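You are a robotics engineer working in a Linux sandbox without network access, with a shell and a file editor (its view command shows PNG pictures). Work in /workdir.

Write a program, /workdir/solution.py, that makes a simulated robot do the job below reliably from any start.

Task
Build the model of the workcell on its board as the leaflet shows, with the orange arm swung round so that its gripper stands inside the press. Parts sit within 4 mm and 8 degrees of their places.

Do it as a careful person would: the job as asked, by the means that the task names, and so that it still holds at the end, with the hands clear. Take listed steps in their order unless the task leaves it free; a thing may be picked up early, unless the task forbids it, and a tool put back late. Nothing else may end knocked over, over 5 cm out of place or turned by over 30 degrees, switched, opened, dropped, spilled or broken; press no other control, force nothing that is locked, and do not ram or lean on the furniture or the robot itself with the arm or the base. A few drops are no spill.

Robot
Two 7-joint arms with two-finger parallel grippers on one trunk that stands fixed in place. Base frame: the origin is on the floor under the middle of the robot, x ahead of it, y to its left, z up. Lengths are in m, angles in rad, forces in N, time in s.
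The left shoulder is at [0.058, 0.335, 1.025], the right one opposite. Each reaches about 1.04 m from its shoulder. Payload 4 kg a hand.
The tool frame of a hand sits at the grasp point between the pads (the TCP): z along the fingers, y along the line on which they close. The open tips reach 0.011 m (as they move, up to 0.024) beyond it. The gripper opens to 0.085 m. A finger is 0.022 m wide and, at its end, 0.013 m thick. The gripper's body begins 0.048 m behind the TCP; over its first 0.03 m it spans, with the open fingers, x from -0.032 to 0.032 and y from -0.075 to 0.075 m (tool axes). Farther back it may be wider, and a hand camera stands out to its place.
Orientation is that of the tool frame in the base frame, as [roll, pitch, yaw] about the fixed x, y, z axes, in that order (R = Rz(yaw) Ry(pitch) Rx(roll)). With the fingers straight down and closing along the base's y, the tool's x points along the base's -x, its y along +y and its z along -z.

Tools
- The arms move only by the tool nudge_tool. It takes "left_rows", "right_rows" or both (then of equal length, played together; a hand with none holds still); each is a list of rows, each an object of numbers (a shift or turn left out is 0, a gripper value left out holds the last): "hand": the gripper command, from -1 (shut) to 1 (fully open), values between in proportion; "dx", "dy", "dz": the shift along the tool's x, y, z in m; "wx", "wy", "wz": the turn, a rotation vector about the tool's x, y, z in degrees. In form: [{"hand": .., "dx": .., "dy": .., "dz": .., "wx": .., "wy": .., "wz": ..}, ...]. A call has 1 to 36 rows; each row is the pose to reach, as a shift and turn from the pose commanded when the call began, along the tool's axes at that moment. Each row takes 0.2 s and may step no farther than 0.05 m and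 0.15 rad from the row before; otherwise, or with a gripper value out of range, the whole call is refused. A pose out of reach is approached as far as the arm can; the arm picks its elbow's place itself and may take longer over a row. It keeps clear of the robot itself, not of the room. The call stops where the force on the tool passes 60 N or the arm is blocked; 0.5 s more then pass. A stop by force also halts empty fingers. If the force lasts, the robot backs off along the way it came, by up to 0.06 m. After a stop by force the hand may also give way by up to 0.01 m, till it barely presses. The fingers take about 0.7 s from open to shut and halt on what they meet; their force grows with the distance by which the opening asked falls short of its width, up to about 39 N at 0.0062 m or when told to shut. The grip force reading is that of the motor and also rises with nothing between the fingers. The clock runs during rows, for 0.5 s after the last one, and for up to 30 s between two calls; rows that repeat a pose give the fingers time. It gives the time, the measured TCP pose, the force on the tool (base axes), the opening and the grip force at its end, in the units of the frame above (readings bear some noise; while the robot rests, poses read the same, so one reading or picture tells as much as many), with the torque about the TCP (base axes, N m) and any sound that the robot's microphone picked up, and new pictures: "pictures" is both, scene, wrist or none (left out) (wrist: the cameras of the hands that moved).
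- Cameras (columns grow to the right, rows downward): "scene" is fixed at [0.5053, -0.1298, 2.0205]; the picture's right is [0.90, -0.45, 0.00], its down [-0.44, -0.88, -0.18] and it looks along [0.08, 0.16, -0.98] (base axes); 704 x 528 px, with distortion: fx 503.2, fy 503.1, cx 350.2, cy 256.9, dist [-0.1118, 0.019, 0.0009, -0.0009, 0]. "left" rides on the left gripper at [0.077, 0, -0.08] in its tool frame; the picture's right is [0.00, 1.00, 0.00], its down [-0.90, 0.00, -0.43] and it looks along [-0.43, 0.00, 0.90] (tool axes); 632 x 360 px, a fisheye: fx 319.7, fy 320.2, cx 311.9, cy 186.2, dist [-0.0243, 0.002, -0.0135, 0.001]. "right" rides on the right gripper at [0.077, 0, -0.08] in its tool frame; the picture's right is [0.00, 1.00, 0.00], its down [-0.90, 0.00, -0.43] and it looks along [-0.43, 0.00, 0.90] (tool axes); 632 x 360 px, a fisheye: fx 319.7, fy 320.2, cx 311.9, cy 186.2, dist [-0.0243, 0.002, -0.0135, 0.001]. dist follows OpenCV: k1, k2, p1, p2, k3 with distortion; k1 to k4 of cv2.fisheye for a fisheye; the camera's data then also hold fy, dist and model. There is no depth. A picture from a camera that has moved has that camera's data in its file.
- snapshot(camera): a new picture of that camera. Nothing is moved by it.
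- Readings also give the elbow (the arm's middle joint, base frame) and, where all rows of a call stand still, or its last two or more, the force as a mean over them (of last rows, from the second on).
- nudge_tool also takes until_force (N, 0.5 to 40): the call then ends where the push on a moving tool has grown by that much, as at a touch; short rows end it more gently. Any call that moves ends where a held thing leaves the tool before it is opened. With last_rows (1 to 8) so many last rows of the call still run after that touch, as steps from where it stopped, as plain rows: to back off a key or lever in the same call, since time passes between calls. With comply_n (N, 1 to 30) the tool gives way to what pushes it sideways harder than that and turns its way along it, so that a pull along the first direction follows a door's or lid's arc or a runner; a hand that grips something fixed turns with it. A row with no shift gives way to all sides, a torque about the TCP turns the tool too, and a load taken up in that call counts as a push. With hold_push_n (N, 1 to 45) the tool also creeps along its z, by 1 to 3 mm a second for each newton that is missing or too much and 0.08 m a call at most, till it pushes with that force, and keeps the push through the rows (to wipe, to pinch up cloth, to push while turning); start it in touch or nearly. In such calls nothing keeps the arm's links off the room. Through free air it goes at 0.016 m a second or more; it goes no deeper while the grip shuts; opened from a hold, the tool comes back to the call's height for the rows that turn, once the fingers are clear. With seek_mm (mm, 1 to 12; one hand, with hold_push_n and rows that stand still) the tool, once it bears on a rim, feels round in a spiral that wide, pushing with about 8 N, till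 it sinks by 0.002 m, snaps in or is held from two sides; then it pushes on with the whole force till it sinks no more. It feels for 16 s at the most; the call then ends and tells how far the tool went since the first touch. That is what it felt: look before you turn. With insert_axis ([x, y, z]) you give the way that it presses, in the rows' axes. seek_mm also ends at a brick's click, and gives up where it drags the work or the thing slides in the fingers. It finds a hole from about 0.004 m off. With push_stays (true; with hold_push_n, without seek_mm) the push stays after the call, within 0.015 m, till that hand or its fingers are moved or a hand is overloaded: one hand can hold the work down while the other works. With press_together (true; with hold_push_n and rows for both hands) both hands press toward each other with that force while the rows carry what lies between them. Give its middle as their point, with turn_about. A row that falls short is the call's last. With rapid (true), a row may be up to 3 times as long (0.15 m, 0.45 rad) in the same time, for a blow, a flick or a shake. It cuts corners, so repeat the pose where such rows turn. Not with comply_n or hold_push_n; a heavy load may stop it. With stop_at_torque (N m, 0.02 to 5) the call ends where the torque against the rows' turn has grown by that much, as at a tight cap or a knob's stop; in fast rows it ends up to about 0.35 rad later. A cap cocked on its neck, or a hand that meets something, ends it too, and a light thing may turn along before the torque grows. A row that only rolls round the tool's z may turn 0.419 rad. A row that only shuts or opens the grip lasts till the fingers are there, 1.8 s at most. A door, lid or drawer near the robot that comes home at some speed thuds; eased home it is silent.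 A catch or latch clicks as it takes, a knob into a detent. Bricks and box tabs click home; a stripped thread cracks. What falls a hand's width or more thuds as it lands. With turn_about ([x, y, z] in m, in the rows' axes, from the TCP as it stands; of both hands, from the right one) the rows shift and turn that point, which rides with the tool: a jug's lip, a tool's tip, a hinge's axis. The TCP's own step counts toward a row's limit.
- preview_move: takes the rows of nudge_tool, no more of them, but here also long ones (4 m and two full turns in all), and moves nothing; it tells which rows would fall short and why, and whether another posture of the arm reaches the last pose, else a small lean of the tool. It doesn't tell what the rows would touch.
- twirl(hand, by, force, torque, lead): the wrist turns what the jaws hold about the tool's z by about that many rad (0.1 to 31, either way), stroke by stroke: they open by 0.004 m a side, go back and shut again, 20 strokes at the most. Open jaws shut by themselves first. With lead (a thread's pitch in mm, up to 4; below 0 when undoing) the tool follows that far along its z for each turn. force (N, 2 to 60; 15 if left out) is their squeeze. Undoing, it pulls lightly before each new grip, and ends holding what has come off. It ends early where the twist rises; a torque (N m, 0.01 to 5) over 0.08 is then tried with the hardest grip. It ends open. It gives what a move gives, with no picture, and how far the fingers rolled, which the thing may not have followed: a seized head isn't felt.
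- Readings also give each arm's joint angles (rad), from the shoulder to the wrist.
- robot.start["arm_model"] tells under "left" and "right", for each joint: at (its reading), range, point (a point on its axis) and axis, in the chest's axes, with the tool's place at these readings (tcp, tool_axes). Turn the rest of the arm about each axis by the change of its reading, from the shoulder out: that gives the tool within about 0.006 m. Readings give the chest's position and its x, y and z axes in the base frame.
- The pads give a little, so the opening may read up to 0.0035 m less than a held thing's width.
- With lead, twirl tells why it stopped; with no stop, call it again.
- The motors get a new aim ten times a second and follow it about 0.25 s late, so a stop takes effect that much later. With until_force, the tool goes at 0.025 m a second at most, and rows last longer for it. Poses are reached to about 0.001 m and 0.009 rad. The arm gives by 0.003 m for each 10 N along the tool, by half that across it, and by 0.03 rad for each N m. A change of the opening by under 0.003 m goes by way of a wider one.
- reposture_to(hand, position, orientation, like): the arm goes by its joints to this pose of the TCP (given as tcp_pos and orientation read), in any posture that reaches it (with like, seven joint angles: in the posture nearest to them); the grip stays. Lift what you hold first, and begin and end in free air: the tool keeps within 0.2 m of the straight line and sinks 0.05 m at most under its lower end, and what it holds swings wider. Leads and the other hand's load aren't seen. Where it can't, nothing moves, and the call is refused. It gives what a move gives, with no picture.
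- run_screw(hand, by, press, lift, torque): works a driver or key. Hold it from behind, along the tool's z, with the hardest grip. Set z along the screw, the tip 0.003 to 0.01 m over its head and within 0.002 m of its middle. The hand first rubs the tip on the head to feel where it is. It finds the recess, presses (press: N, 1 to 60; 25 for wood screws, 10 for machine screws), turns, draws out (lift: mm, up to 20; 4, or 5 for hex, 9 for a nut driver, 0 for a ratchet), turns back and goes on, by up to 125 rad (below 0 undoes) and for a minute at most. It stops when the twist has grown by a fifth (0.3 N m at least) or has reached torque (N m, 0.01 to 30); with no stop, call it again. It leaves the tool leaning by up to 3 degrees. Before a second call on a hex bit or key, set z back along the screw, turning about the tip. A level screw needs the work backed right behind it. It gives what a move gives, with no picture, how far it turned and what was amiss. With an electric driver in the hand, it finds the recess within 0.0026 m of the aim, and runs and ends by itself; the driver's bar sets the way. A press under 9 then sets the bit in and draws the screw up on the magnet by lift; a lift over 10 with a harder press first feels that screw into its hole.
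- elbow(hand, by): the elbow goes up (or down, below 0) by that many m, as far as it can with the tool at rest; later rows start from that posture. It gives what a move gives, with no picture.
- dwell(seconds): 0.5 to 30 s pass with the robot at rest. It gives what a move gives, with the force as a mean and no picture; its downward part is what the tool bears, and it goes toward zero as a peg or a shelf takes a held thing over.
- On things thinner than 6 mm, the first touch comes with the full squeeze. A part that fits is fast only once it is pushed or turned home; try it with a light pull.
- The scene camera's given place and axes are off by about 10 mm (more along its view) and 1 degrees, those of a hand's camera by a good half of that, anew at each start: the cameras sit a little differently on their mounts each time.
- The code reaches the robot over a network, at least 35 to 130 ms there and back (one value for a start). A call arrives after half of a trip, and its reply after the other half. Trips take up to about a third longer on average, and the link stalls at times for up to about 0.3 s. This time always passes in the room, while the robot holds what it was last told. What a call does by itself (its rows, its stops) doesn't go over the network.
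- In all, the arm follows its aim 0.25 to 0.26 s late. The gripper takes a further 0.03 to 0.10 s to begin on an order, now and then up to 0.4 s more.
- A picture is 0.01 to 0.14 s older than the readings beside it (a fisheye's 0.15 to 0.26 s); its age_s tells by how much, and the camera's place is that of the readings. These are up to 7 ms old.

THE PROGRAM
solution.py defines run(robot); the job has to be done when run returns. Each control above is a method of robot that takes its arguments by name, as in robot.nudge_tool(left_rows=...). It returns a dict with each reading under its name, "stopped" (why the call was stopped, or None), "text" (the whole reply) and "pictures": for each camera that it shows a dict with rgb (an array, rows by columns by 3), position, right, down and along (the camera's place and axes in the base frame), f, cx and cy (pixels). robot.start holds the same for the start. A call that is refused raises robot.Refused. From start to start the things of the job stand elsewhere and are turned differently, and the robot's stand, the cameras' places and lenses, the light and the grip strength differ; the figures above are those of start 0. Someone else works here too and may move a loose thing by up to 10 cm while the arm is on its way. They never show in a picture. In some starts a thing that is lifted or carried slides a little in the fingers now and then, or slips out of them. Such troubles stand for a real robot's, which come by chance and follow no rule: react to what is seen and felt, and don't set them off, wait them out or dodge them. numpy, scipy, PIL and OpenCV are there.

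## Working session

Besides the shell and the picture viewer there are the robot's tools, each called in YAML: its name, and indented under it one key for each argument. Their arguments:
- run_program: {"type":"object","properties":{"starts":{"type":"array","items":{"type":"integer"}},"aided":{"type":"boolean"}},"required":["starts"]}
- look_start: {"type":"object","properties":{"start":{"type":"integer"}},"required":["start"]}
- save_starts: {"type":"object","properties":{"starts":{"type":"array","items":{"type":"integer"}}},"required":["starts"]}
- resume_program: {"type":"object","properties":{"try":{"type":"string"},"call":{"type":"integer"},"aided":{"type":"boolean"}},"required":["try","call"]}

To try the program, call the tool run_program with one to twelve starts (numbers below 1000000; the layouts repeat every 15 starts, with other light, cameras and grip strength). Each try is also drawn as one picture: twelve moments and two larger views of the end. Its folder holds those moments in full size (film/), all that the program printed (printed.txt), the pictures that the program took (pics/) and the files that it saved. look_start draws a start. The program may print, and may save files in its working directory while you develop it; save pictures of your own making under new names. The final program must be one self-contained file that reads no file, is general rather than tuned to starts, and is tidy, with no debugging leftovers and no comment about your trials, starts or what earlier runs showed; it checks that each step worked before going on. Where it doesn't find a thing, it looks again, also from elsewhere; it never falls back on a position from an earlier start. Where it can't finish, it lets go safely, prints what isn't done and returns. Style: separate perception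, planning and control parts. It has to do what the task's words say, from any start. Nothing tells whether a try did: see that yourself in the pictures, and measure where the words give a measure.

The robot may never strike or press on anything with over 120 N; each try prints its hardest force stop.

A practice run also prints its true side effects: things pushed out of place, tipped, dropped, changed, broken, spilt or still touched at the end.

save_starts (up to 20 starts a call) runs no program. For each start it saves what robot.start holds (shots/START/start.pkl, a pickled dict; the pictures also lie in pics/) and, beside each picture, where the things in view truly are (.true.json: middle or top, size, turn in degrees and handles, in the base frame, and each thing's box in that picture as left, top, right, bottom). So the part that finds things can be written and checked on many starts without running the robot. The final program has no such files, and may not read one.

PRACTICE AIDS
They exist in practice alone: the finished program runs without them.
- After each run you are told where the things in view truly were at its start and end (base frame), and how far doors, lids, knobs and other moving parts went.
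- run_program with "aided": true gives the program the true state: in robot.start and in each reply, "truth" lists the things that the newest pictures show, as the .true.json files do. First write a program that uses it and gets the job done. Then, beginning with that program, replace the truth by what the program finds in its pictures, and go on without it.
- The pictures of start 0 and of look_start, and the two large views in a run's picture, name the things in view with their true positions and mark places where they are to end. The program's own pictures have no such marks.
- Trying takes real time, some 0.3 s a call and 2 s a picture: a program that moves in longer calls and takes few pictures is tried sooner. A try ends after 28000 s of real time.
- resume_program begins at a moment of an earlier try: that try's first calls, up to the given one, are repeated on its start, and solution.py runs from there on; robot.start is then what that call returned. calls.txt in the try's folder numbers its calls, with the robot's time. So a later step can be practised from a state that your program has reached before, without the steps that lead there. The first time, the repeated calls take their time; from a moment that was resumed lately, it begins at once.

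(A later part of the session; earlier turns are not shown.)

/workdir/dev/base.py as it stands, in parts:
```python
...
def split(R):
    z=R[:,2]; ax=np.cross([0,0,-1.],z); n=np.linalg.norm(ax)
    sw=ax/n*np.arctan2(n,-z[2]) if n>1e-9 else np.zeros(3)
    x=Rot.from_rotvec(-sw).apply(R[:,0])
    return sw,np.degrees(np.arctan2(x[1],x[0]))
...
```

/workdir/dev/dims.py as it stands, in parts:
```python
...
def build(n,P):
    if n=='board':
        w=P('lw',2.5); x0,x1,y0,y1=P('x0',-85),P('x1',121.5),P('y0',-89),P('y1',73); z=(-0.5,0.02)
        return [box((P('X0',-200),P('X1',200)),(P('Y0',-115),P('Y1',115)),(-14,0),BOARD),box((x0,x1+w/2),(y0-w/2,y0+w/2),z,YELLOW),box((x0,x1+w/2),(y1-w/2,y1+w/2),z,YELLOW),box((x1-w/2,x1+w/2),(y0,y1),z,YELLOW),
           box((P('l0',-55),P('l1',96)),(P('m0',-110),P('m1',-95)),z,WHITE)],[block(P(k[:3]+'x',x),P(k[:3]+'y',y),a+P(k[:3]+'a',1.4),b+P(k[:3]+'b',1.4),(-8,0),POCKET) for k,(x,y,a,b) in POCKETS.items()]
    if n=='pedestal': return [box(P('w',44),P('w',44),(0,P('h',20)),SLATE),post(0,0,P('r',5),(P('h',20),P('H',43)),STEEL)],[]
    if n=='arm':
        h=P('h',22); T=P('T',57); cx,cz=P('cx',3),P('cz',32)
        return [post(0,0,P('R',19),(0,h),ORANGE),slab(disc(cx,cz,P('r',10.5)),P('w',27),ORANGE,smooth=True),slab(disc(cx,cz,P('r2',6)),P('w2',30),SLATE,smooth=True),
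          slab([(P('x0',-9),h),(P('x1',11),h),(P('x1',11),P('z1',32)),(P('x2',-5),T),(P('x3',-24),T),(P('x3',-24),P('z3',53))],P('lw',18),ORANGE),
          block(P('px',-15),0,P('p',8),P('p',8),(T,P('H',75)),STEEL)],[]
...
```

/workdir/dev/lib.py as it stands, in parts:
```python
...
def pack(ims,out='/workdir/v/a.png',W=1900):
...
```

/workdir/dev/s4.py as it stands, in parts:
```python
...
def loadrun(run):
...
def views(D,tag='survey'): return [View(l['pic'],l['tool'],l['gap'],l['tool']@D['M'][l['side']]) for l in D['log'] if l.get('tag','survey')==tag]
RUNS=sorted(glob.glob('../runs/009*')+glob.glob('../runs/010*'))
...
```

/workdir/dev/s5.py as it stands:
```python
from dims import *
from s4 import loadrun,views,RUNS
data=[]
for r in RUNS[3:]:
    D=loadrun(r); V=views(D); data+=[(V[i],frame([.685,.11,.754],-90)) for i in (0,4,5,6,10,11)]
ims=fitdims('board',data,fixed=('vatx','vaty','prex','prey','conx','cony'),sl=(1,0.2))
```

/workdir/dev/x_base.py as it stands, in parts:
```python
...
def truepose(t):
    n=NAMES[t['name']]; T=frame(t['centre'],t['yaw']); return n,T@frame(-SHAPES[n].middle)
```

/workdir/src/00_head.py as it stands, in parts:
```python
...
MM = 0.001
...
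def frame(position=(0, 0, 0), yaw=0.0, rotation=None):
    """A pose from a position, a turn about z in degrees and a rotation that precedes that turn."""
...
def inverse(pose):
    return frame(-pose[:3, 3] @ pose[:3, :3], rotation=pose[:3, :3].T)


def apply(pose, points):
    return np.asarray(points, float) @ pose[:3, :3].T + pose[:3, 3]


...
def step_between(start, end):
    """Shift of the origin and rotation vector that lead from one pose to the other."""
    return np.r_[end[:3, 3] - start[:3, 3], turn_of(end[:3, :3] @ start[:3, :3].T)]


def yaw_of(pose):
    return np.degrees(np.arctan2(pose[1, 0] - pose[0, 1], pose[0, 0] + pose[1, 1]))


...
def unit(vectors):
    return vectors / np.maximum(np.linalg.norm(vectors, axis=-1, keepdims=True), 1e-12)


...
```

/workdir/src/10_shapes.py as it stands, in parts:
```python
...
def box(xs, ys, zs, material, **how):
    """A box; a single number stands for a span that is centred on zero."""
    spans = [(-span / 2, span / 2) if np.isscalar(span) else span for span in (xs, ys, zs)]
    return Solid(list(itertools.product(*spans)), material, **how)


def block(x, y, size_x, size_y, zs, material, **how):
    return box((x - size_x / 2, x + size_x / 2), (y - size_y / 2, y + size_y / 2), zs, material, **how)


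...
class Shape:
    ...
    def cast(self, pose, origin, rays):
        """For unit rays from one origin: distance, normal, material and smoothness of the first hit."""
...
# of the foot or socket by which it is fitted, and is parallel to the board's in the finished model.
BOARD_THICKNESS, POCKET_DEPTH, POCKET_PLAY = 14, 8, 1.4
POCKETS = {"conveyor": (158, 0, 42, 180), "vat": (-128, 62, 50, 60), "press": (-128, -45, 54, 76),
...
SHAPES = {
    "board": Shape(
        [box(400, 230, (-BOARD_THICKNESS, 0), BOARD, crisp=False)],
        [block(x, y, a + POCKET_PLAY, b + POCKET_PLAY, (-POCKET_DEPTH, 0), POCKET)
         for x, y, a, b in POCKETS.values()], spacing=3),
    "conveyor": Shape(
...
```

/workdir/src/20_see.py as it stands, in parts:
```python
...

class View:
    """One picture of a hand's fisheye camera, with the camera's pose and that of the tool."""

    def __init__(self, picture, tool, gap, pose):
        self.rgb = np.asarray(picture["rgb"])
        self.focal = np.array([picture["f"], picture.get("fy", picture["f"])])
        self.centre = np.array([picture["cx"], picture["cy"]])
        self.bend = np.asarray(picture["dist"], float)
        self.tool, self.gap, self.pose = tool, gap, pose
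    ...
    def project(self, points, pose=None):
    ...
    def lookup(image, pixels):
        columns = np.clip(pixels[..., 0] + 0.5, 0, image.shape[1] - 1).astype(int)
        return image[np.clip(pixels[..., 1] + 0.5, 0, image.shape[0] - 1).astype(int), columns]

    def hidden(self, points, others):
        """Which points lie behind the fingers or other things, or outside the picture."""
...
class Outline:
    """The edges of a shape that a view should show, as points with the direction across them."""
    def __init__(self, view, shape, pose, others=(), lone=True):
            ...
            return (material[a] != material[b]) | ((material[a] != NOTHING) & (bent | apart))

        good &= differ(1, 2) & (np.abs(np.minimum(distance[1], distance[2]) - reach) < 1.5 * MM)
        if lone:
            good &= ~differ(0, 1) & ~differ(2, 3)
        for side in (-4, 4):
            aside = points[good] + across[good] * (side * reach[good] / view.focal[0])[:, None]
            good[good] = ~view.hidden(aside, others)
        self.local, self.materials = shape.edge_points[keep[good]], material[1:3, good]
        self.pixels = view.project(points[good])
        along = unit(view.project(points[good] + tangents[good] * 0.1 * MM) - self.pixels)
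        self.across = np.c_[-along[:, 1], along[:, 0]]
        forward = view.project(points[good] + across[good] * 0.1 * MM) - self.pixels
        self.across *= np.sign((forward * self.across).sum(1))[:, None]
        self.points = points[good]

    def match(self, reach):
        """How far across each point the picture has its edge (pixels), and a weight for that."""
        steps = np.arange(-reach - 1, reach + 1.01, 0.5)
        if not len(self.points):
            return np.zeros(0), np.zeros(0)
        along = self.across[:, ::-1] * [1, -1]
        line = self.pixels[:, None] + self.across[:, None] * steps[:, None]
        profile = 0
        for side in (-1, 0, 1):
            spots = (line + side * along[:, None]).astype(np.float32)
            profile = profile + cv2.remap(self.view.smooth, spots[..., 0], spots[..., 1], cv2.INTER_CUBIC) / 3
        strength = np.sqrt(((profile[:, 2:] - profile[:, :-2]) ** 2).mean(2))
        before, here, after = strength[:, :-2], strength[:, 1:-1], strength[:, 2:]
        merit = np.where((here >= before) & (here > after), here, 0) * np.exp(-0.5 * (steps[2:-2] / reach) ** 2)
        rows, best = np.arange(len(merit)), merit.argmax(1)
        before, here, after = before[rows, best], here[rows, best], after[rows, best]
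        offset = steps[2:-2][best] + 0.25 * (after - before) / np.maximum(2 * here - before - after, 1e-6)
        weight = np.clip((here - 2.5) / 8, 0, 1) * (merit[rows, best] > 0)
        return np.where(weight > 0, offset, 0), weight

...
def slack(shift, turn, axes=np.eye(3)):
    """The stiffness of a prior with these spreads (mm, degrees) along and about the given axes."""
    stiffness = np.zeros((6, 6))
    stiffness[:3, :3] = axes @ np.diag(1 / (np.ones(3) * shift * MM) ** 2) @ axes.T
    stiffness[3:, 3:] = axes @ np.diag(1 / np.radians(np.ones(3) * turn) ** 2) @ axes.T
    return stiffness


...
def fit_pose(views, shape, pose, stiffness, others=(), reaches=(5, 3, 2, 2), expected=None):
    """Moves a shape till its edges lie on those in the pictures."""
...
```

```bash
cd /workdir && python - <<'EOF'
s=open('src/10_shapes.py').read()
s=s.replace("""        [box(400, 230, (-BOARD_THICKNESS, 0), BOARD, crisp=False)],
""","""        [box(400, 230, (-BOARD_THICKNESS, 0), BOARD), box((-55, 95), (-109.7, -94.8), PAINT, WHITE),
         block(121, -8, 3, 162.4, PAINT, YELLOW)] + [block(18.75, y, 207.5, 3, PAINT, YELLOW) for y in (-89.2, 73.2)],
""").replace("BOARD_THICKNESS, POCKET_DEPTH, POCKET_PLAY = 14, 8, 1.4","BOARD_THICKNESS, POCKET_DEPTH, POCKET_PLAY, PAINT = 14, 8, 1.4, (-0.5, 0.02)")
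open('src/10_shapes.py','w').write(s)
s=open('src/20_see.py').read()
s=s.replace("""        self.local, self.materials = shape.edge_points[keep[good]], material[1:3, good]
""","""        self.local = shape.edge_points[keep[good]]
        blue = np.select([material == BOARD, material == WHITE, np.isin(material, (YELLOW, POCKET))], [0, 1, -1], 0)
        self.rise = ((blue[2] - blue[1]) * (material[1:3] == BOARD).any(0))[good]
""").replace("""        strength = np.sqrt(((profile[:, 2:] - profile[:, :-2]) ** 2).mean(2))
""","""        slope = profile[:, 2:] - profile[:, :-2]
        strength = np.sqrt((slope ** 2).mean(2)) * (slope[..., 2] * self.rise[:, None] >= 0)
""")
open('src/20_see.py','w').write(s)
EOF
cd dev && rm ../runs/*/cal.pkl; cat > s6.py <<'EOF'
from s4 import *
for r in RUNS: loadrun(r)
for r in RUNS[3:6]:
    D=loadrun(r); BD=D['B']; HOV=BD@frame([0.035,-0.045,0.004],90); IN=None
    for l in D['log']:
        v=View(l['pic'],l['tool'],l['gap'],l['tool']@D['M'][l['side']])
        if l['tag']=='held0':
            n,P=truepose([t for t in l['truth'] if 'pedestal' in t['name']][0]); P=frame([*P[:2,3],BD[2,3]-0.014],(yaw_of(P)+45)%90-45)
            f=fit_pose([v],SHAPES['pedestal'],P,slack([3,3,0.7],[0.2,0.2,3]),reaches=(10,6,4,3,2,2)); IN=inverse(v.pose)@f.pose
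        elif l['tag'].startswith(('servo','step','down','before')):
            held=v.pose@IN
            fb=fit_pose([v],SHAPES['board'],BD,slack(1.5,0.2),[(SHAPES['pedestal'],held)],reaches=(6,4,2,2))
            fp=fit_pose([v],SHAPES['pedestal'],held,slack(0.3,0.2),reaches=(3,2,2))
            d=step_between(HOV,BD@inverse(fb.pose)@fp.pose); print(l['tag'][:26].ljust(26),d*1e3,step_between(HOV,held)*1e3,round(fb.support,2),fb.count,round(fp.support,2))
EOF
python s6.py | cut -c1-160 | head -48
```

```text
../runs/009_start0 11 [685.12 109.95 754.03] -90.09
../runs/009_start1 11 [685.28 109.77 753.92] -90.04
../runs/009_start3 12 [685.03 109.33 753.68] -89.99
../runs/010_start4 11 [685.22 110.19 753.19] -90.09
../runs/010_start5 12 [685.03 110.07 753.61] -90.02
../runs/010_start6 12 [685.13 109.67 754.58] -89.92
../runs/010_start7 10 [685.23 110.23 753.95] -90.0
../runs/010_start8 11 [685.35 110.05 753.37] -90.0
../runs/010_start9 12 [684.88 109.82 752.98] -89.99
servo                      [ 2.55  0.15  1.48  1.17 -5.6   1.17] [ 1.11  0.02  1.41  1.58 -0.49 -0.07] 0.74 387 0.69
servo                      [ 0.25  0.26 -1.48  2.02 -2.69 -0.55] [-0.89 -0.98 -2.09  1.58 -0.49 -0.07] 0.7 391 0.65
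servo                      [ 1.11 -0.38 -0.95  1.25 -2.21  9.19] [ 1.18 -1.28 -0.09  1.57  0.51  7.93] 0.75 377 0.7
servoed                    [-0.01 -0.62 -0.35  1.33 -4.14 -0.86] [-0.62 -1.11 -1.09  0.57  0.5  -1.07] 0.74 393 0.57
step[0.3, 0, 0, 0, 0, 0]   [ 0.04 -0.59 -0.47  1.49 -4.68 -0.63] [-0.62 -1.11 -1.09  0.57  0.5  -1.07] 0.73 392 0.6
step[0, 0.3, 0, 0, 0, 0]   [ 0.02 -0.62 -0.4   1.32 -4.4  -0.73] [-0.62 -1.11 -1.09  0.57  0.5  -1.07] 0.73 392 0.57
step[-0.3, -0.3, 0, 0, 0,  [-0.55 -1.34 -0.61  2.07 -2.51 -0.9 ] [-1.12 -2.01 -0.79  0.57  0.5  -1.07] 0.72 390 0.63
step[0, 0, 0, 0, 0, -3]    [-0.58 -1.36 -0.56  2.08 -2.75 -0.78] [-1.12 -1.91 -0.79  0.57  0.5  -1.07] 0.72 390 0.63
before                     [-0.6  -1.36 -0.58  2.02 -3.1  -0.82] [-1.12 -1.91 -0.79  0.57  0.5  -1.07] 0.72 390 0.61
down                       [ -0.16   0.29 -11.48   0.61  -4.79   0.19] [ -0.02   0.89 -11.99   0.57   0.5   -1.07] 0.68 371 0.66
before                     [ 0.17  0.3   0.61  0.71 -2.76 -0.13] [-1.12 -0.91  1.51  0.57  0.5  -1.07] 0.8 394 0.66
before                     [ 0.4  -0.08 -1.96 13.75 -1.42  0.25] [-0.25 -1.19 -1.99 13.56  1.6   0.93] 0.7 384 0.69
before                     [ 0.34 -0.19 -3.89 -0.02 -2.54  0.69] [-0.12 -1.25 -3.39 -0.61  0.49 -0.07] 0.79 379 0.68
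before                     [ 1.22  1.39 -4.73 -1.19 -6.09  0.41] [-0.15  0.05 -3.89 -0.6  -1.51 -1.07] 0.74 380 0.73
before                     [ 1.93 -0.19 -4.08  3.7  -3.54  4.64] [ 0.71 -0.55 -5.29  2.58 -0.48  1.93] 0.72 381 0.71
before                     [ 0.69 -0.28 -4.11 -0.44  1.5  52.68] [ 0.18 -1.95 -3.59  0.43  4.51 51.93] 0.7 375 0.65
before                     [-0.24  0.05 -4.27  9.19  1.34 85.06] [-0.63 -1.13 -5.39  8.34  4.92 85.92] 0.71 375 0.67
down                       [ -0.52  -0.17 -11.43   0.74  -4.91   8.27] [ -0.78  -0.75 -11.69  -0.6   -0.51   8.93] 0.65 366 0.64
servo                      [-0.31 -0.41  0.12  0.43 -9.04  2.49] [-0.44 -1.17  0.65  1.99 -5.97  1.34] 0.71 468 0.64
servo                      [ 0.41  0.71 -0.33  3.92  2.84 -7.22] [ 0.46  1.08 -0.54  6.06  5.98 -8.71] 0.74 460 0.66
servo                      [-0.27  0.43 -0.31 -4.72 -0.68  1.68] [-0.21  0.22  0.46 -1.17  2.04  2.35] 0.7 464 0.6
servoed                    [ 0.42 -0.55 -0.54  1.07 -7.51  1.25] [ 1.33 -1.23  1.95  2.99 -4.98  0.33] 0.76 472 0.65
step[0.3, 0, 0, 0, 0, 0]   [ 0.49 -0.48 -0.46  0.43 -7.33  1.75] [ 1.33 -1.13  1.95  2.99 -4.98  0.33] 0.72 471 0.65
step[0, 0.3, 0, 0, 0, 0]   [ 0.3   0.53 -0.54  1.65 -8.45  0.63] [ 0.03  0.87  0.15  2.99 -4.98  0.33] 0.79 471 0.64
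step[-0.3, -0.3, 0, 0, 0,  [ 0.29  0.51 -0.56  1.64 -8.71  0.45] [ 0.03  0.87  0.15  2.99 -4.98  0.33] 0.79 471 0.64
step[0, 0, 0, 0, 0, -3]    [ 0.33  0.63 -0.46  0.69 -8.05  0.94] [ 0.03  0.87  0.15  2.99 -4.98  0.33] 0.75 471 0.63
before                     [ 0.33  0.58 -0.48  0.96 -8.32  0.84] [ 0.03  0.87  0.15  2.99 -4.98  0.33] 0.77 471 0.64
down                       [ -0.68  -0.3  -12.48   1.48  -0.9    1.16] [ -1.71  -0.3  -11.24   4.02   2.02   0.32] 0.73 464 0.68
before                     [ 0.65 -0.57 -5.47  1.14  0.73  2.33] [-0.51 -0.8  -5.14  4.02  2.02  1.32] 0.67 438 0.77
before                     [ 0.64  1.31 -4.36 -6.24 -3.85  1.25] [ 0.49  1.69 -3.44 -2.18 -0.96  1.35] 0.67 451 0.66
before                     [ 0.23  1.07 -6.06 -2.66 -4.97  4.58] [-0.54  0.62 -5.44 -1.19 -2.96  2.34] 0.69 452 0.79
before                     [ 0.24  1.28 -5.87 -1.07 -1.28 -1.71] [ 0.36 -0.34 -5.44 -0.18  0.03 -2.66] 0.66 446 0.81
before                     [ 3.82 -0.12 -4.49 -0.66 -5.99  0.36] [ 4.23 -0.37 -3.75  1.99 -4.98 -0.66] 0.69 467 0.79
before                     [-0.7   0.52 -5.79 -3.13  3.53 51.4 ] [-0.57  0.97 -5.44 -1.26  4.01 49.35] 0.68 468 0.68
before                     [-0.81  0.2  -5.41 -3.11  0.02 89.94] [-1.09 -0.66 -5.34 -1.26  1.99 89.35] 0.77 462 0.66
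down                       [ -0.87  -0.2  -12.34   1.01  -5.56   5.15] [ -0.67   0.1  -12.54   4.01  -1.97   5.32] 0.66 465 0.68
servo                      [-1.39  1.69  0.88  1.54 -2.75  2.31] [-1.42  0.26  0.47  3.89 -1.62  2.89] 0.68 454 0.64
servo                      [ 1.18  0.16  0.02  2.51 -2.59  3.6 ] [ 0.78 -1.14  1.07  3.89 -1.62  2.89] 0.65 440 0.63
servo                      [ 0.91 -0.06  0.91  2.67 -1.14 -5.88] [ 0.57 -0.78  1.77  5.89  1.35 -9.12] 0.67 453 0.65
```

```bash
cd /workdir/dev && cat > s7.py <<'EOF'
from s4 import *
ims=[]
for r in RUNS[3:5]:
    D=loadrun(r); BD=D['B']
    for l in D['log']:
        v=View(l['pic'],l['tool'],l['gap'],l['tool']@D['M'][l['side']])
        if l['tag']=='held0':
            n,P=truepose([t for t in l['truth'] if 'pedestal' in t['name']][0]); P=frame([*P[:2,3],BD[2,3]-0.014],(yaw_of(P)+45)%90-45)
            f=fit_pose([v],SHAPES['pedestal'],P,slack([3,3,0.7],[0.2,0.2,3]),reaches=(10,6,4,3,2,2)); IN=inverse(v.pose)@f.pose
        elif l['tag']=='servoed':
            held=v.pose@IN
            fb=fit_pose([v],SHAPES['board'],BD,slack(1.5,0.2),[(SHAPES['pedestal'],held)],reaches=(6,4,2,2))
            im=cv2.resize(v.rgb,None,fx=2,fy=2,interpolation=cv2.INTER_CUBIC)
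            for S,T,oth in ((SHAPES['board'],fb.pose,[(SHAPES['pedestal'],held)]),(SHAPES['pedestal'],held,[])):
                o=Outline(v,S,T,oth); off,w=o.match(2)
                for p,n,a,b in zip(o.pixels*2+.5,o.across,off,w):
                    cv2.line(im,tuple((p*16).astype(int)),tuple(((p+n*a*16)*16).astype(int)),(0,0,255) if b>.1 else (255,0,255),1,cv2.LINE_AA,4)
            ims.append(im)
pack(ims)
EOF
python s7.py
```

```text
(no output)
```

View /workdir/v/a.png

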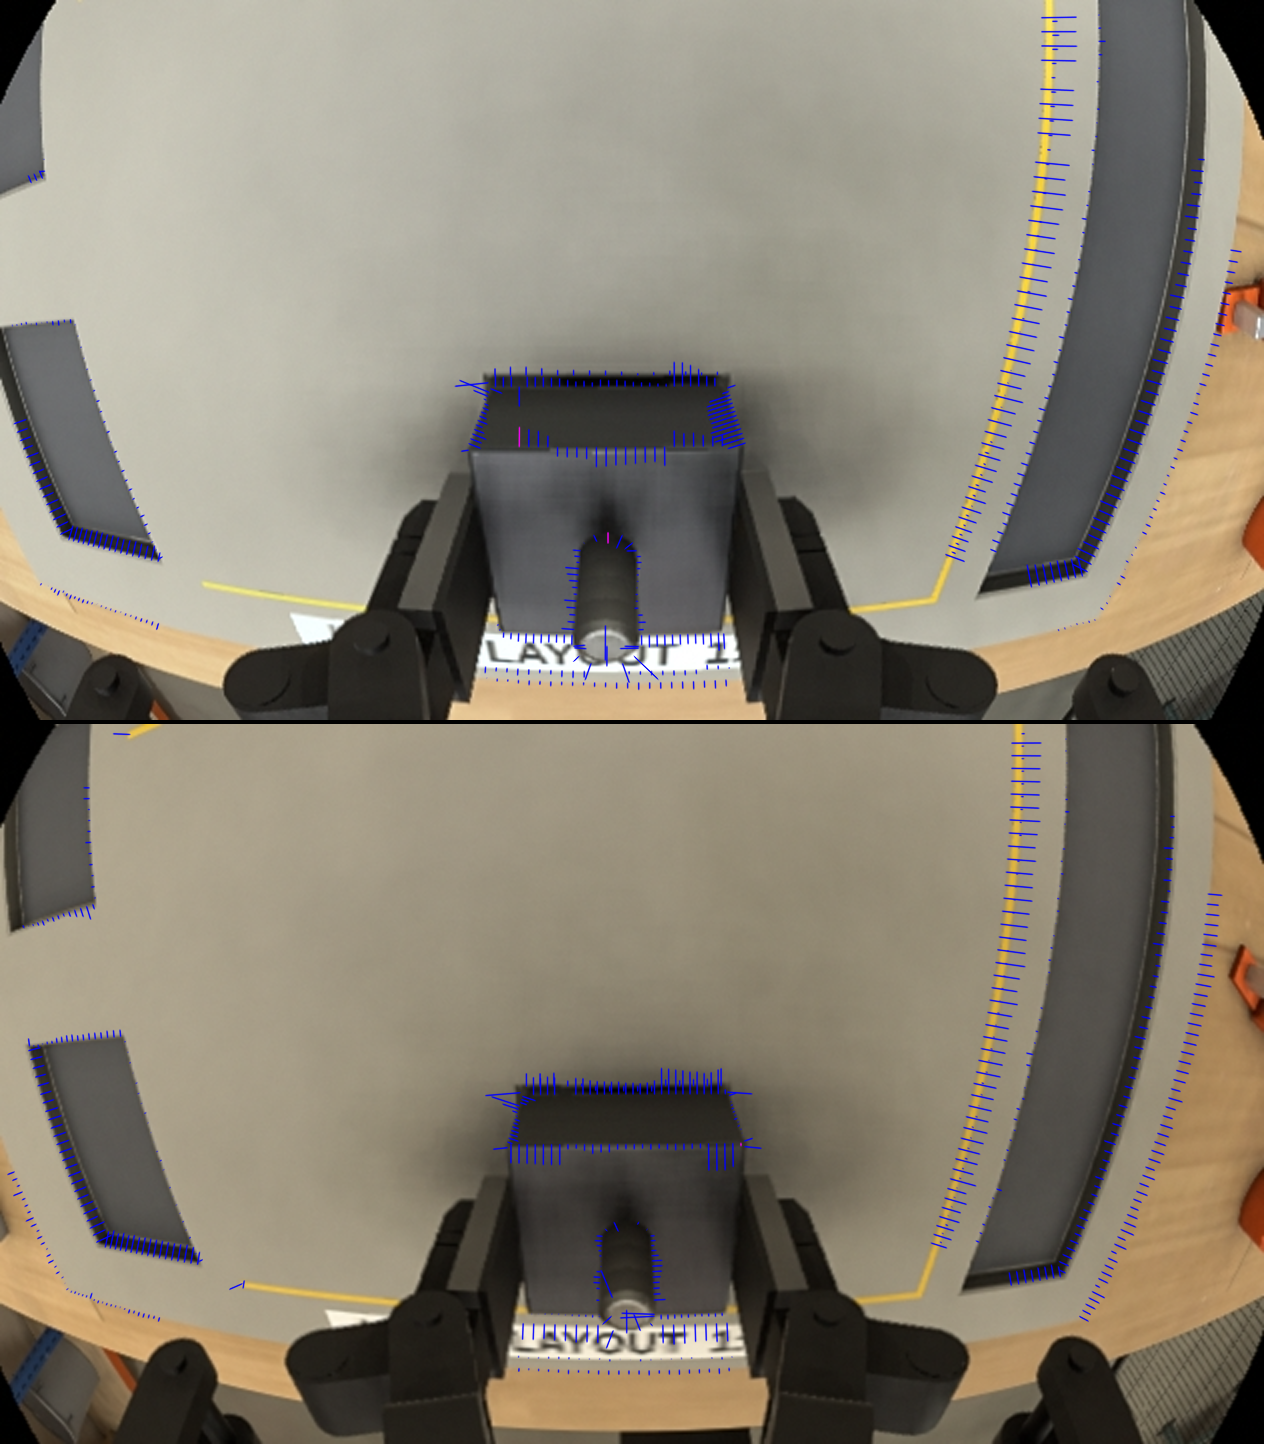

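```bash
cd /workdir && python - <<'EOF'
s=open('src/10_shapes.py').read()
s=s.replace("block(121, -8, 3, 162.4, PAINT, YELLOW)] + [block(18.75, y, 207.5, 3, PAINT, YELLOW) for y in (-89.2, 73.2)]","block(121, -8, 2, 162, PAINT, YELLOW)] + [block(18.5, y, 207, 2, PAINT, YELLOW) for y in (-89, 73)]")
open('src/10_shapes.py','w').write(s)
s=open('src/20_see.py').read()
s=s.replace("""        self.local = shape.edge_points[keep[good]]
""","""        # Edges are rounded and lit from above, so the line between a top and a side shows a little down the side.
        crease = (np.abs(distance[1:3] - reach) < 3 * MM).all(0) & (((normal[2] - normal[1]) * across).sum(1) > 0.2)
        upper = np.where(normal[1][:, 2:] > normal[2][:, 2:], normal[1], normal[2])
        points = points - BEVEL * upper * (crease * np.abs(normal[1][:, 2] - normal[2][:, 2]))[:, None]
        self.local, self.trust = shape.edge_points[keep[good]], np.where(crease, 0.5, 1.0)[good]
""").replace("weight = np.clip((here - 2.5) / 8, 0, 1) * (merit[rows, best] > 0)","weight = np.clip((here - 2.5) / 8, 0, 1) * (merit[rows, best] > 0) * self.trust")
s=s.replace("class View:","BEVEL = 0.6 * MM\n\n\nclass View:")
open('src/20_see.py','w').write(s)
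EOF
cd dev && cat > s8.py <<'EOF'
from s4 import *
import lib
for bev in (0,0.3,0.6,0.9,1.2):
    lib.BEVEL=bev*1e-3; out=[]
    for r in RUNS[3:8]:
        D=loadrun(r); BD=D['B']
        for l in D['log']:
            if l['tag'] in('servoed','servo'):
                v=View(l['pic'],l['tool'],l['gap'],l['tool']@D['M'][l['side']])
                fb=fit_pose([v],SHAPES['board'],BD,slack(1.5,0.2),[(SHAPES['pedestal'],BD@frame([.035,-.045,.004]))],reaches=(6,4,2,2))
                o=Outline(v,SHAPES['board'],fb.pose,[(SHAPES['pedestal'],BD@frame([.035,-.045,.004]))]); off,w=o.match(2)
                out.append(np.r_[step_between(BD,fb.pose)*1e3,fb.support,np.abs(off[w>.1]).mean()])
    print(bev,np.mean(out,0),np.std(out,0))
EOF
python s8.py
```

```text
0 [-0.29 -0.91  0.73 -0.05  1.01 -0.49  0.73  0.44] [0.93 0.64 0.89 0.99 1.1  1.07 0.04 0.02]
0.3 [-0.3  -0.94  0.71  0.12  1.02 -0.55  0.82  0.37] [0.94 0.65 0.88 0.8  1.15 1.09 0.05 0.02]
0.6 [-0.3  -0.95  0.69  0.26  1.09 -0.64  0.92  0.29] [0.93 0.65 0.88 0.93 1.11 1.06 0.03 0.02]
0.9 [-0.29 -0.92  0.74  0.06  0.99 -0.6   0.92  0.24] [0.9  0.64 0.89 1.25 1.03 1.1  0.04 0.02]
1.2 [-0.28 -0.87  0.8  -0.32  0.93 -0.34  0.91  0.25] [0.89 0.64 0.89 1.29 0.94 1.1  0.04 0.02]
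```

```bash
cd /workdir/dev && sed -i 's/BEVEL = 0.6/BEVEL = 0.9/' ../src/20_see.py && sed -i "s/P('lw',2.5)/P('lw',2)/" dims.py && python s5.py | head -1 && python dims.py pedestal arm forearm gripper crown cabinet vat press conveyor fence | grep -v dz
```

```text
board lw=3.3(0.0) x0=-84.9(0.2) x1=121.0(0.0) y0=-89.1(0.0) y1=73.1(0.0) X0=-199.9(0.1) X1=200.0(0.0) Y0=-114.9(0.0) Y1=114.8(0.0) l0=-55.2(0.1) l1=95.2(0.1) m0=-109.6(0.0) m1=-94.7(0.0) cona=1.7(0.0) conb=1.7(0.1) vata=1.7(0.1) vatb=1.7(0.1) prea=1.7(0.1) preb=1.6(0.1) lefx=-35.0(0.1) lefy=95.0(0.0) lefa=1.7(0.2) lefb=1.7(0.1) rigx=70.0(0.1) rigy=95.0(0.0) riga=1.7(0.2) rigb=1.7(0.1) pedx=35.0(0.1) pedy=-45.0(0.1) peda=1.8(0.1) pedb=1.7(0.1)
pedestal w=43.6(0.1) h=21.3(0.1) r=5.0(0.0) H=43.4(0.3)
arm h=21.7(0.1) T=57.4(0.2) cx=3.1(0.1) cz=31.6(0.1) R=18.9(0.1) r=9.7(0.1) w=25.6(0.1) r2=5.7(0.1) w2=29.2(0.2) x0=-8.1(0.2) x1=12.2(0.2) z1=33.6(0.5) x2=-6.6(0.2) x3=-23.3(0.2) z3=52.3(0.5) lw=17.2(0.1) px=-14.9(0.2) p=6.9(0.1) H=74.6(0.2)
forearm a=21.1(0.1) h=16.8(0.2) t=4.3(0.4) cx=-72.3(0.2) b=19.1(0.1) m=23.5(0.1) mw=12.9(0.2) m0=1.9(0.2) m1=14.7(0.2) b0=0.2(0.2) b1=15.6(0.2) b2=12.6(0.3) b3=0.1(0.3) bw=13.8(0.1) cz=8.2(0.3) r=7.6(0.1) cw=17.4(0.2) e=-102.0(0.3) tw=13.5(0.1) t0=0.1(0.3) px=-93.3(0.3) p=7.0(0.1) H=16.6(0.4) s=8.9(0.1)
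gripper a=17.3(0.1) h=12.5(0.3) t=8.9(0.4) x=-32.8(0.1) nw=11.3(0.1) n0=-0.8(0.5) nt=8.6(0.4) e=-76.9(0.2) w=35.0(0.1) t0=-0.5(0.4) c1=-68.5(0.2) s1=6.0(0.0) c2=-45.3(0.1) s2=13.1(0.1) r=2.9(0.0) c=9.1(0.4) s=10.1(0.1)
crown a=53.7(0.1) b=79.8(0.2) h=19.4(0.1) pa=25.9(0.1) pb=54.1(0.2) pz=13.0(1.5)
cabinet a=23.2(0.1) b=51.1(0.2) h=39.6(0.4)
vat a=49.6(0.1) h=88.4(0.3) ra=24.8(0.1) t=10.2(0.1) H=98.3(0.3) b=59.1(0.2) rb=59.4(0.2)
press h1=22.0(0.2) h2=55.0(0.2) h3=70.9(0.2) h4=111.6(0.3) px=20.0(0.1) py=31.1(0.1) a=53.6(0.2) b=76.0(0.3) a2=49.6(0.2) b2=71.4(0.2) a3=43.1(0.2) b3=46.8(0.1) r=4.0(0.0) r2=2.6(0.0) H=121.7(0.3)
conveyor h0=1.2(0.3) h1=40.0(0.6) h2=48.8(0.5) h3=48.7(0.5) a=42.3(0.6) b=179.8(1.3) fa=41.4(0.2) fb=180.8(0.8) ba=37.6(0.2) bb=181.9(0.7) lx=16.4(0.5) ly=80.4(0.4) la=6.0(0.5) lb=6.7(0.3) tx=9.1(0.1) ty1=38.6(0.2) ty2=58.9(0.2) ta=13.1(0.1) tb=13.7(0.1) H=52.3(0.6)
fence h=17.4(0.1) p=4.8(0.1) px=42.4(0.1) t=3.8(0.1) a=89.3(0.2) b=13.5(0.2) r0=95.0(0.3) r1=97.5(0.3) m0=55.8(0.2) m1=61.8(0.3) k=30.0(0.3) H=99.7(0.3)
```

```bash
cd /workdir/dev && sed -i 's/= 14, 8, 1.4,/= 14, 8, 1.7,/' ../src/10_shapes.py && cat > s9.py <<'EOF'
from s4 import *
def truths(D):
    T={}
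    for l in D['log']:
        if l.get('tag','survey')=='survey':
            for t in l['truth']:
                if t['name']=='model leaflet': T['leaflet']=t; continue
                n,P=truepose(t); T[n+('L' if n=='fence' and P[1,3]>0.1 else '')]=(n,P)
    return T
def feats(c,ref):
    l=np.log(np.maximum(c,0)+6)-np.log(ref+6); return np.stack([l[...,1],l[...,0]-l[...,1],l[...,2]-l[...,1]],-1)
if __name__=='__main__':
  S={}; MN='NOTHING WOOD BOARD POCKET BLACK SLATE GREY STEEL WHITE CREAM ORANGE BLUE YELLOW BARS'.split()
  for r in RUNS:
    D=loadrun(r); T=truths(D); T.pop('leaflet',None); refs=[]
    for v in views(D):
        c=v.smooth[v.free]; l=np.log(c+6); a,b=l[:,0]-l[:,1],l[:,2]-l[:,1]; w=(a>.08)&(a<.4)&(b<-.15)&(b>-.65)&(c[:,1]>70); ref=np.median(c[w],0); refs.append(np.r_[ref,w.mean()])
        S.setdefault(('wood','',''),[]).append(feats(c[w][::200],ref))
        for k,(n,P) in T.items():
            s=SHAPES[n]; p=apply(P,s.face_points); nn=s.face_normals@P[:3,:3].T; ray=unit(p-v.pose[:3,3]); ok=(nn*ray).sum(1)<-.3
            for dx in np.vstack([np.eye(3),-np.eye(3)])*.0015:
                d,n2,m,_=s.cast(P,v.pose[:3,3],unit(p+dx-v.pose[:3,3])); ok&=(m==s.face_materials)&((n2*nn).sum(1)>.9)
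            ok&=np.abs(s.cast(P,v.pose[:3,3],ray)[0]-np.linalg.norm(p-v.pose[:3,3],axis=1))<.001
            ok[ok]=~v.hidden(p[ok],[(SHAPES[a],b) for kk,(a,b) in T.items() if kk!=k and a!='board'])
            f=feats(v.lookup(v.smooth,v.project(p)),ref)
            for m in set(s.face_materials[ok]):
                for up in (True,False):
                    q=ok&(s.face_materials==m)&((nn[:,2]>.5)==up)
                    if q.sum()>2: S.setdefault((MN[m],n,'top' if up else 'side'),[]).append(f[q][:40])
    print(r,np.min(refs,0),np.max(refs,0))
  for k in sorted(S):
    f=np.vstack(S[k]); q=np.percentile(f,[5,50,95],axis=0); print(str(k).ljust(34),len(S[k]),q[:,0],q[:,1],q[:,2])
EOF
python s9.py
```

```text
Traceback (most recent call last):
  File "/workdir/dev/s9.py", line 15, in <module>
    D=loadrun(r); T=truths(D); T.pop('leaflet',None); refs=[]
                    ~~~~~~^^^
  File "/workdir/dev/s9.py", line 8, in truths
    n,P=truepose(t); T[n+('L' if n=='fence' and P[1,3]>0.1 else '')]=(n,P)
        ~~~~~~~~^^^
  File "/workdir/dev/lib.py", line 14, in truepose
    n=NAMES[t['name']]; T=frame(t['centre'],t['yaw']); return n,T@frame(-SHAPES[n].middle)
      ~~~~~^^^^^^^^^^^
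KeyError: 'enamel mug'
```

```bash
cd /workdir/dev && sed -i "s/                n,P=truepose(t); T\[n+/                if t['name'] not in NAMES: T.setdefault('others',{})[t['name']]=t; continue\n                n,P=truepose(t); T[n+/; s/T.pop('leaflet',None); refs/print(T.pop('leaflet',None),[(k,t['centre'],t['size']) for k,t in T.pop('others',{}).items()]); refs/" s9.py && python s9.py | cut -c1-330
```

```text
{'name': 'model leaflet', 'centre': [1.068, 0.167, 0.873], 'size': [0.42, 0.193, 0.265], 'yaw': -77.0, 'tilt': 0, 'foot_top_z': [0.74, 1.005]} [('enamel mug', [1.115, 0.54, 0.78], [0.118, 0.086, 0.08]), ('calculator', [1.105, -0.31, 0.75], [0.1, 0.145, 0.02])]
../runs/009_start0 [172.43 135.77  91.61   0.31] [213.82 174.3  124.83   0.74]
{'name': 'model leaflet', 'centre': [1.049, 0.09, 0.873], 'size': [0.42, 0.193, 0.265], 'yaw': -94.0, 'tilt': 0, 'foot_top_z': [0.74, 1.005]} [('enamel mug', [1.115, 0.54, 0.78], [0.118, 0.086, 0.08]), ('calculator', [1.105, -0.31, 0.75], [0.1, 0.145, 0.02])]
../runs/009_start1 [173.7  142.39 100.37   0.28] [206.   166.11 118.29   0.7 ]
{'name': 'model leaflet', 'centre': [1.026, 0.056, 0.873], 'size': [0.42, 0.193, 0.265], 'yaw': -91.0, 'tilt': 0, 'foot_top_z': [0.74, 1.005]} [('enamel mug', [1.115, 0.54, 0.78], [0.118, 0.086, 0.08]), ('calculator', [1.105, -0.31, 0.75], [0.1, 0.145, 0.02])]
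../runs/009_start3 [174.54 141.37 100.63   0.25] [213.04 176.85 129.66   0.68]
{'name': 'model leaflet', 'centre': [1.044, 0.005, 0.873], 'size': [0.42, 0.193, 0.265], 'yaw': -95.0, 'tilt': 0, 'foot_top_z': [0.74, 1.005]} [('enamel mug', [1.115, 0.54, 0.78], [0.118, 0.086, 0.08]), ('calculator', [1.105, -0.31, 0.75], [0.1, 0.145, 0.02])]
../runs/010_start4 [198.35 167.15 119.55   0.27] [236.8  199.41 147.19   0.74]
{'name': 'model leaflet', 'centre': [1.001, 0.125, 0.873], 'size': [0.42, 0.193, 0.265], 'yaw': -95.0, 'tilt': 0, 'foot_top_z': [0.74, 1.005]} [('enamel mug', [1.115, 0.54, 0.78], [0.118, 0.086, 0.08]), ('calculator', [1.105, -0.31, 0.75], [0.1, 0.145, 0.02])]
../runs/010_start5 [146.5  119.73  84.75   0.2 ] [182.48 150.05 104.74   0.68]
{'name': 'model leaflet', 'centre': [1.062, 0.127, 0.873], 'size': [0.42, 0.193, 0.265], 'yaw': -87.0, 'tilt': 0, 'foot_top_z': [0.74, 1.005]} [('enamel mug', [1.115, 0.54, 0.78], [0.118, 0.086, 0.08]), ('calculator', [1.105, -0.31, 0.75], [0.1, 0.145, 0.02])]
../runs/010_start6 [182.33 145.01 100.79   0.34] [208.62 167.4  114.6    0.73]
{'name': 'model leaflet', 'centre': [1.022, 0.0, 0.873], 'size': [0.42, 0.193, 0.265], 'yaw': -87.0, 'tilt': 0, 'foot_top_z': [0.74, 1.005]} [('enamel mug', [1.115, 0.54, 0.78], [0.118, 0.086, 0.08]), ('calculator', [1.105, -0.31, 0.75], [0.1, 0.145, 0.02])]
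../runs/010_start7 [171.57 138.84 100.24   0.26] [229.59 186.72 138.42   0.72]
{'name': 'model leaflet', 'centre': [1.008, 0.192, 0.873], 'size': [0.42, 0.193, 0.265], 'yaw': -101.0, 'tilt': 0, 'foot_top_z': [0.74, 1.005]} [('enamel mug', [1.115, 0.54, 0.78], [0.118, 0.086, 0.08]), ('calculator', [1.105, -0.31, 0.75], [0.1, 0.145, 0.02])]
../runs/010_start8 [155.28 131.69  96.12   0.19] [187.67 165.48 129.73   0.68]
{'name': 'model leaflet', 'centre': [1.03, 0.147, 0.873], 'size': [0.42, 0.193, 0.265], 'yaw': -91.0, 'tilt': 0, 'foot_top_z': [0.74, 1.005]} [('enamel mug', [1.115, 0.54, 0.78], [0.118, 0.086, 0.08]), ('calculator', [1.105, -0.31, 0.75], [0.1, 0.145, 0.02])]
../runs/010_start9 [160.23 130.58  96.17   0.22] [248.96 210.74 159.93   0.68]
('BARS', 'fence', 'side')          60 [-1.83 -1.17 -0.13] [-0.12 -0.01  0.07] [-0.3   0.05  0.2 ]
('BLACK', 'conveyor', 'top')       37 [-1.33 -1.06 -0.7 ] [-0.19 -0.12  0.01] [0.05 0.24 0.32]
('BLACK', 'fence', 'side')         106 [-1.52 -1.2  -0.67] [-0.16 -0.06  0.04] [-0.04  0.15  0.28]
('BLACK', 'fence', 'top')          111 [-1.22 -0.81 -0.43] [-0.18 -0.14 -0.02] [0.03 0.26 0.31]
('BLACK', 'press', 'side')         50 [-1.51 -1.27 -0.77] [-0.12 -0.06  0.03] [-0.01  0.14  0.25]
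('BLUE', 'conveyor', 'top')        37 [-0.49 -0.33 -0.15] [-0.57 -0.45 -0.26] [0.52 0.75 0.84]
('BOARD', 'board', 'side')         21 [-1.13 -0.94 -0.54] [-0.1  -0.02  0.03] [-0.04  0.05  0.15]
('BOARD', 'board', 'top')          108 [-0.03  0.09  0.24] [-0.16 -0.15 -0.11] [0.16 0.21 0.23]
('CREAM', 'crown', 'side')         30 [-0.78 -0.3   0.07] [-0.12 -0.04  0.04] [-0.13 -0.02  0.16]
('CREAM', 'crown', 'top')          37 [0.19 0.34 0.44] [-0.2  -0.14 -0.1 ] [0.08 0.11 0.2 ]
('CREAM', 'press', 'side')         50 [-0.54 -0.25 -0.04] [-0.08 -0.04  0.01] [-0.1  -0.02  0.06]
('CREAM', 'press', 'top')          45 [-0.27  0.01  0.2 ] [-0.12 -0.1  -0.08] [0.05 0.09 0.14]
('GREY', 'cabinet', 'side')        36 [-0.78 -0.45 -0.21] [-0.12 -0.09 -0.05] [0.11 0.18 0.22]
('GREY', 'cabinet', 'top')         40 [0.2  0.28 0.43] [-0.18 -0.17 -0.14] [0.24 0.29 0.31]
('GREY', 'vat', 'side')            37 [-0.91 -0.44 -0.03] [-0.15 -0.09 -0.02] [0.04 0.15 0.25]
('GREY', 'vat', 'top')             37 [0.01 0.08 0.25] [-0.18 -0.17 -0.13] [0.21 0.26 0.28]
('ORANGE', 'arm', 'side')          38 [-1.27 -1.08 -0.63] [0.26 0.69 0.82] [-0.78 -0.58 -0.09]
('ORANGE', 'arm', 'top')           41 [-1.04 -0.67 -0.3 ] [0.46 0.65 0.71] [-0.85 -0.4  -0.12]
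('ORANGE', 'forearm', 'side')      54 [-1.48 -1.04 -0.47] [0.2  0.64 0.94] [-1.06 -0.47  0.01]
('ORANGE', 'forearm', 'top')       61 [-0.55 -0.27 -0.09] [0.3  0.5  0.61] [-0.51 -0.26 -0.09]
('POCKET', 'board', 'side')        108 [-1.27 -0.83 -0.28] [-0.17 -0.14 -0.11] [0.14 0.19 0.24]
('POCKET', 'board', 'top')         108 [-0.73 -0.54 -0.39] [-0.19 -0.17 -0.15] [0.25 0.29 0.32]
('SLATE', 'arm', 'side')           5 [-1.29 -1.22 -1.07] [0.25 0.44 0.72] [-0.51 -0.09  0.01]
('SLATE', 'forearm', 'side')       11 [-1.74 -1.44 -0.93] [-0.05  0.04  0.14] [-0.08  0.05  0.18]
('SLATE', 'forearm', 'top')        41 [-0.69 -0.49 -0.29] [-0.17 -0.14  0.26] [0.01 0.27 0.31]
('SLATE', 'pedestal', 'side')      42 [-1.31 -1.12 -0.8 ] [-0.08 -0.02  0.06] [-0.04  0.11  0.19]
('SLATE', 'pedestal', 'top')       46 [-0.83 -0.63  0.08] [-0.19 -0.16 -0.11] [0.24 0.31 0.34]
('STEEL', 'arm', 'side')           21 [-0.72 -0.47 -0.17] [-0.04  0.15  0.47] [-0.15  0.09  0.19]
('STEEL', 'conveyor', 'side')      30 [-0.97 -0.35 -0.15] [-0.11 -0.05  0.01] [0.07 0.16 0.24]
('STEEL', 'forearm', 'side')       42 [-0.76 -0.51 -0.16] [-0.03  0.19  0.49] [-0.17  0.06  0.21]
('STEEL', 'gripper', 'side')       49 [-0.67 -0.44 -0.13] [-0.16 -0.05  0.01] [0.03 0.13 0.28]
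('STEEL', 'gripper', 'top')        60 [-0.27  0.13  0.54] [-0.21 -0.18 -0.14] [0.26 0.3  0.38]
('STEEL', 'pedestal', 'top')       23 [-0.43  0.03  0.53] [-0.2  -0.16 -0.04] [0.1  0.27 0.31]
('STEEL', 'press', 'side')         39 [-0.57 -0.31 -0.17] [-0.13 -0.09 -0.06] [0.06 0.1  0.18]
('STEEL', 'press', 'top')          43 [0.19 0.38 0.47] [-0.21 -0.18 -0.16] [0.24 0.27 0.3 ]
('WHITE', 'board', 'top')          73 [0.18 0.4  0.56] [-0.22 -0.18 -0.15] [0.25 0.28 0.33]
('WHITE', 'conveyor', 'side')      9 [-0.39 -0.09  0.18] [-0.28 -0.22 -0.18] [0.32 0.41 0.56]
('WHITE', 'conveyor', 'top')       30 [0.19 0.42 0.52] [-0.22 -0.17 -0.16] [0.23 0.27 0.35]
('YELLOW', 'fence', 'side')        94 [-0.47 -0.24 -0.1 ] [0.03 0.07 0.11] [-1.54 -0.96 -0.36]
('YELLOW', 'fence', 'top')         5 [-0.02  0.18  0.31] [-0.09 -0.01  0.03] [-0.84 -0.6  -0.4 ]
('wood', '', '')                   108 [-0.38  0.    0.14] [-0.1  -0.    0.02] [-0.04  0.    0.14]
```

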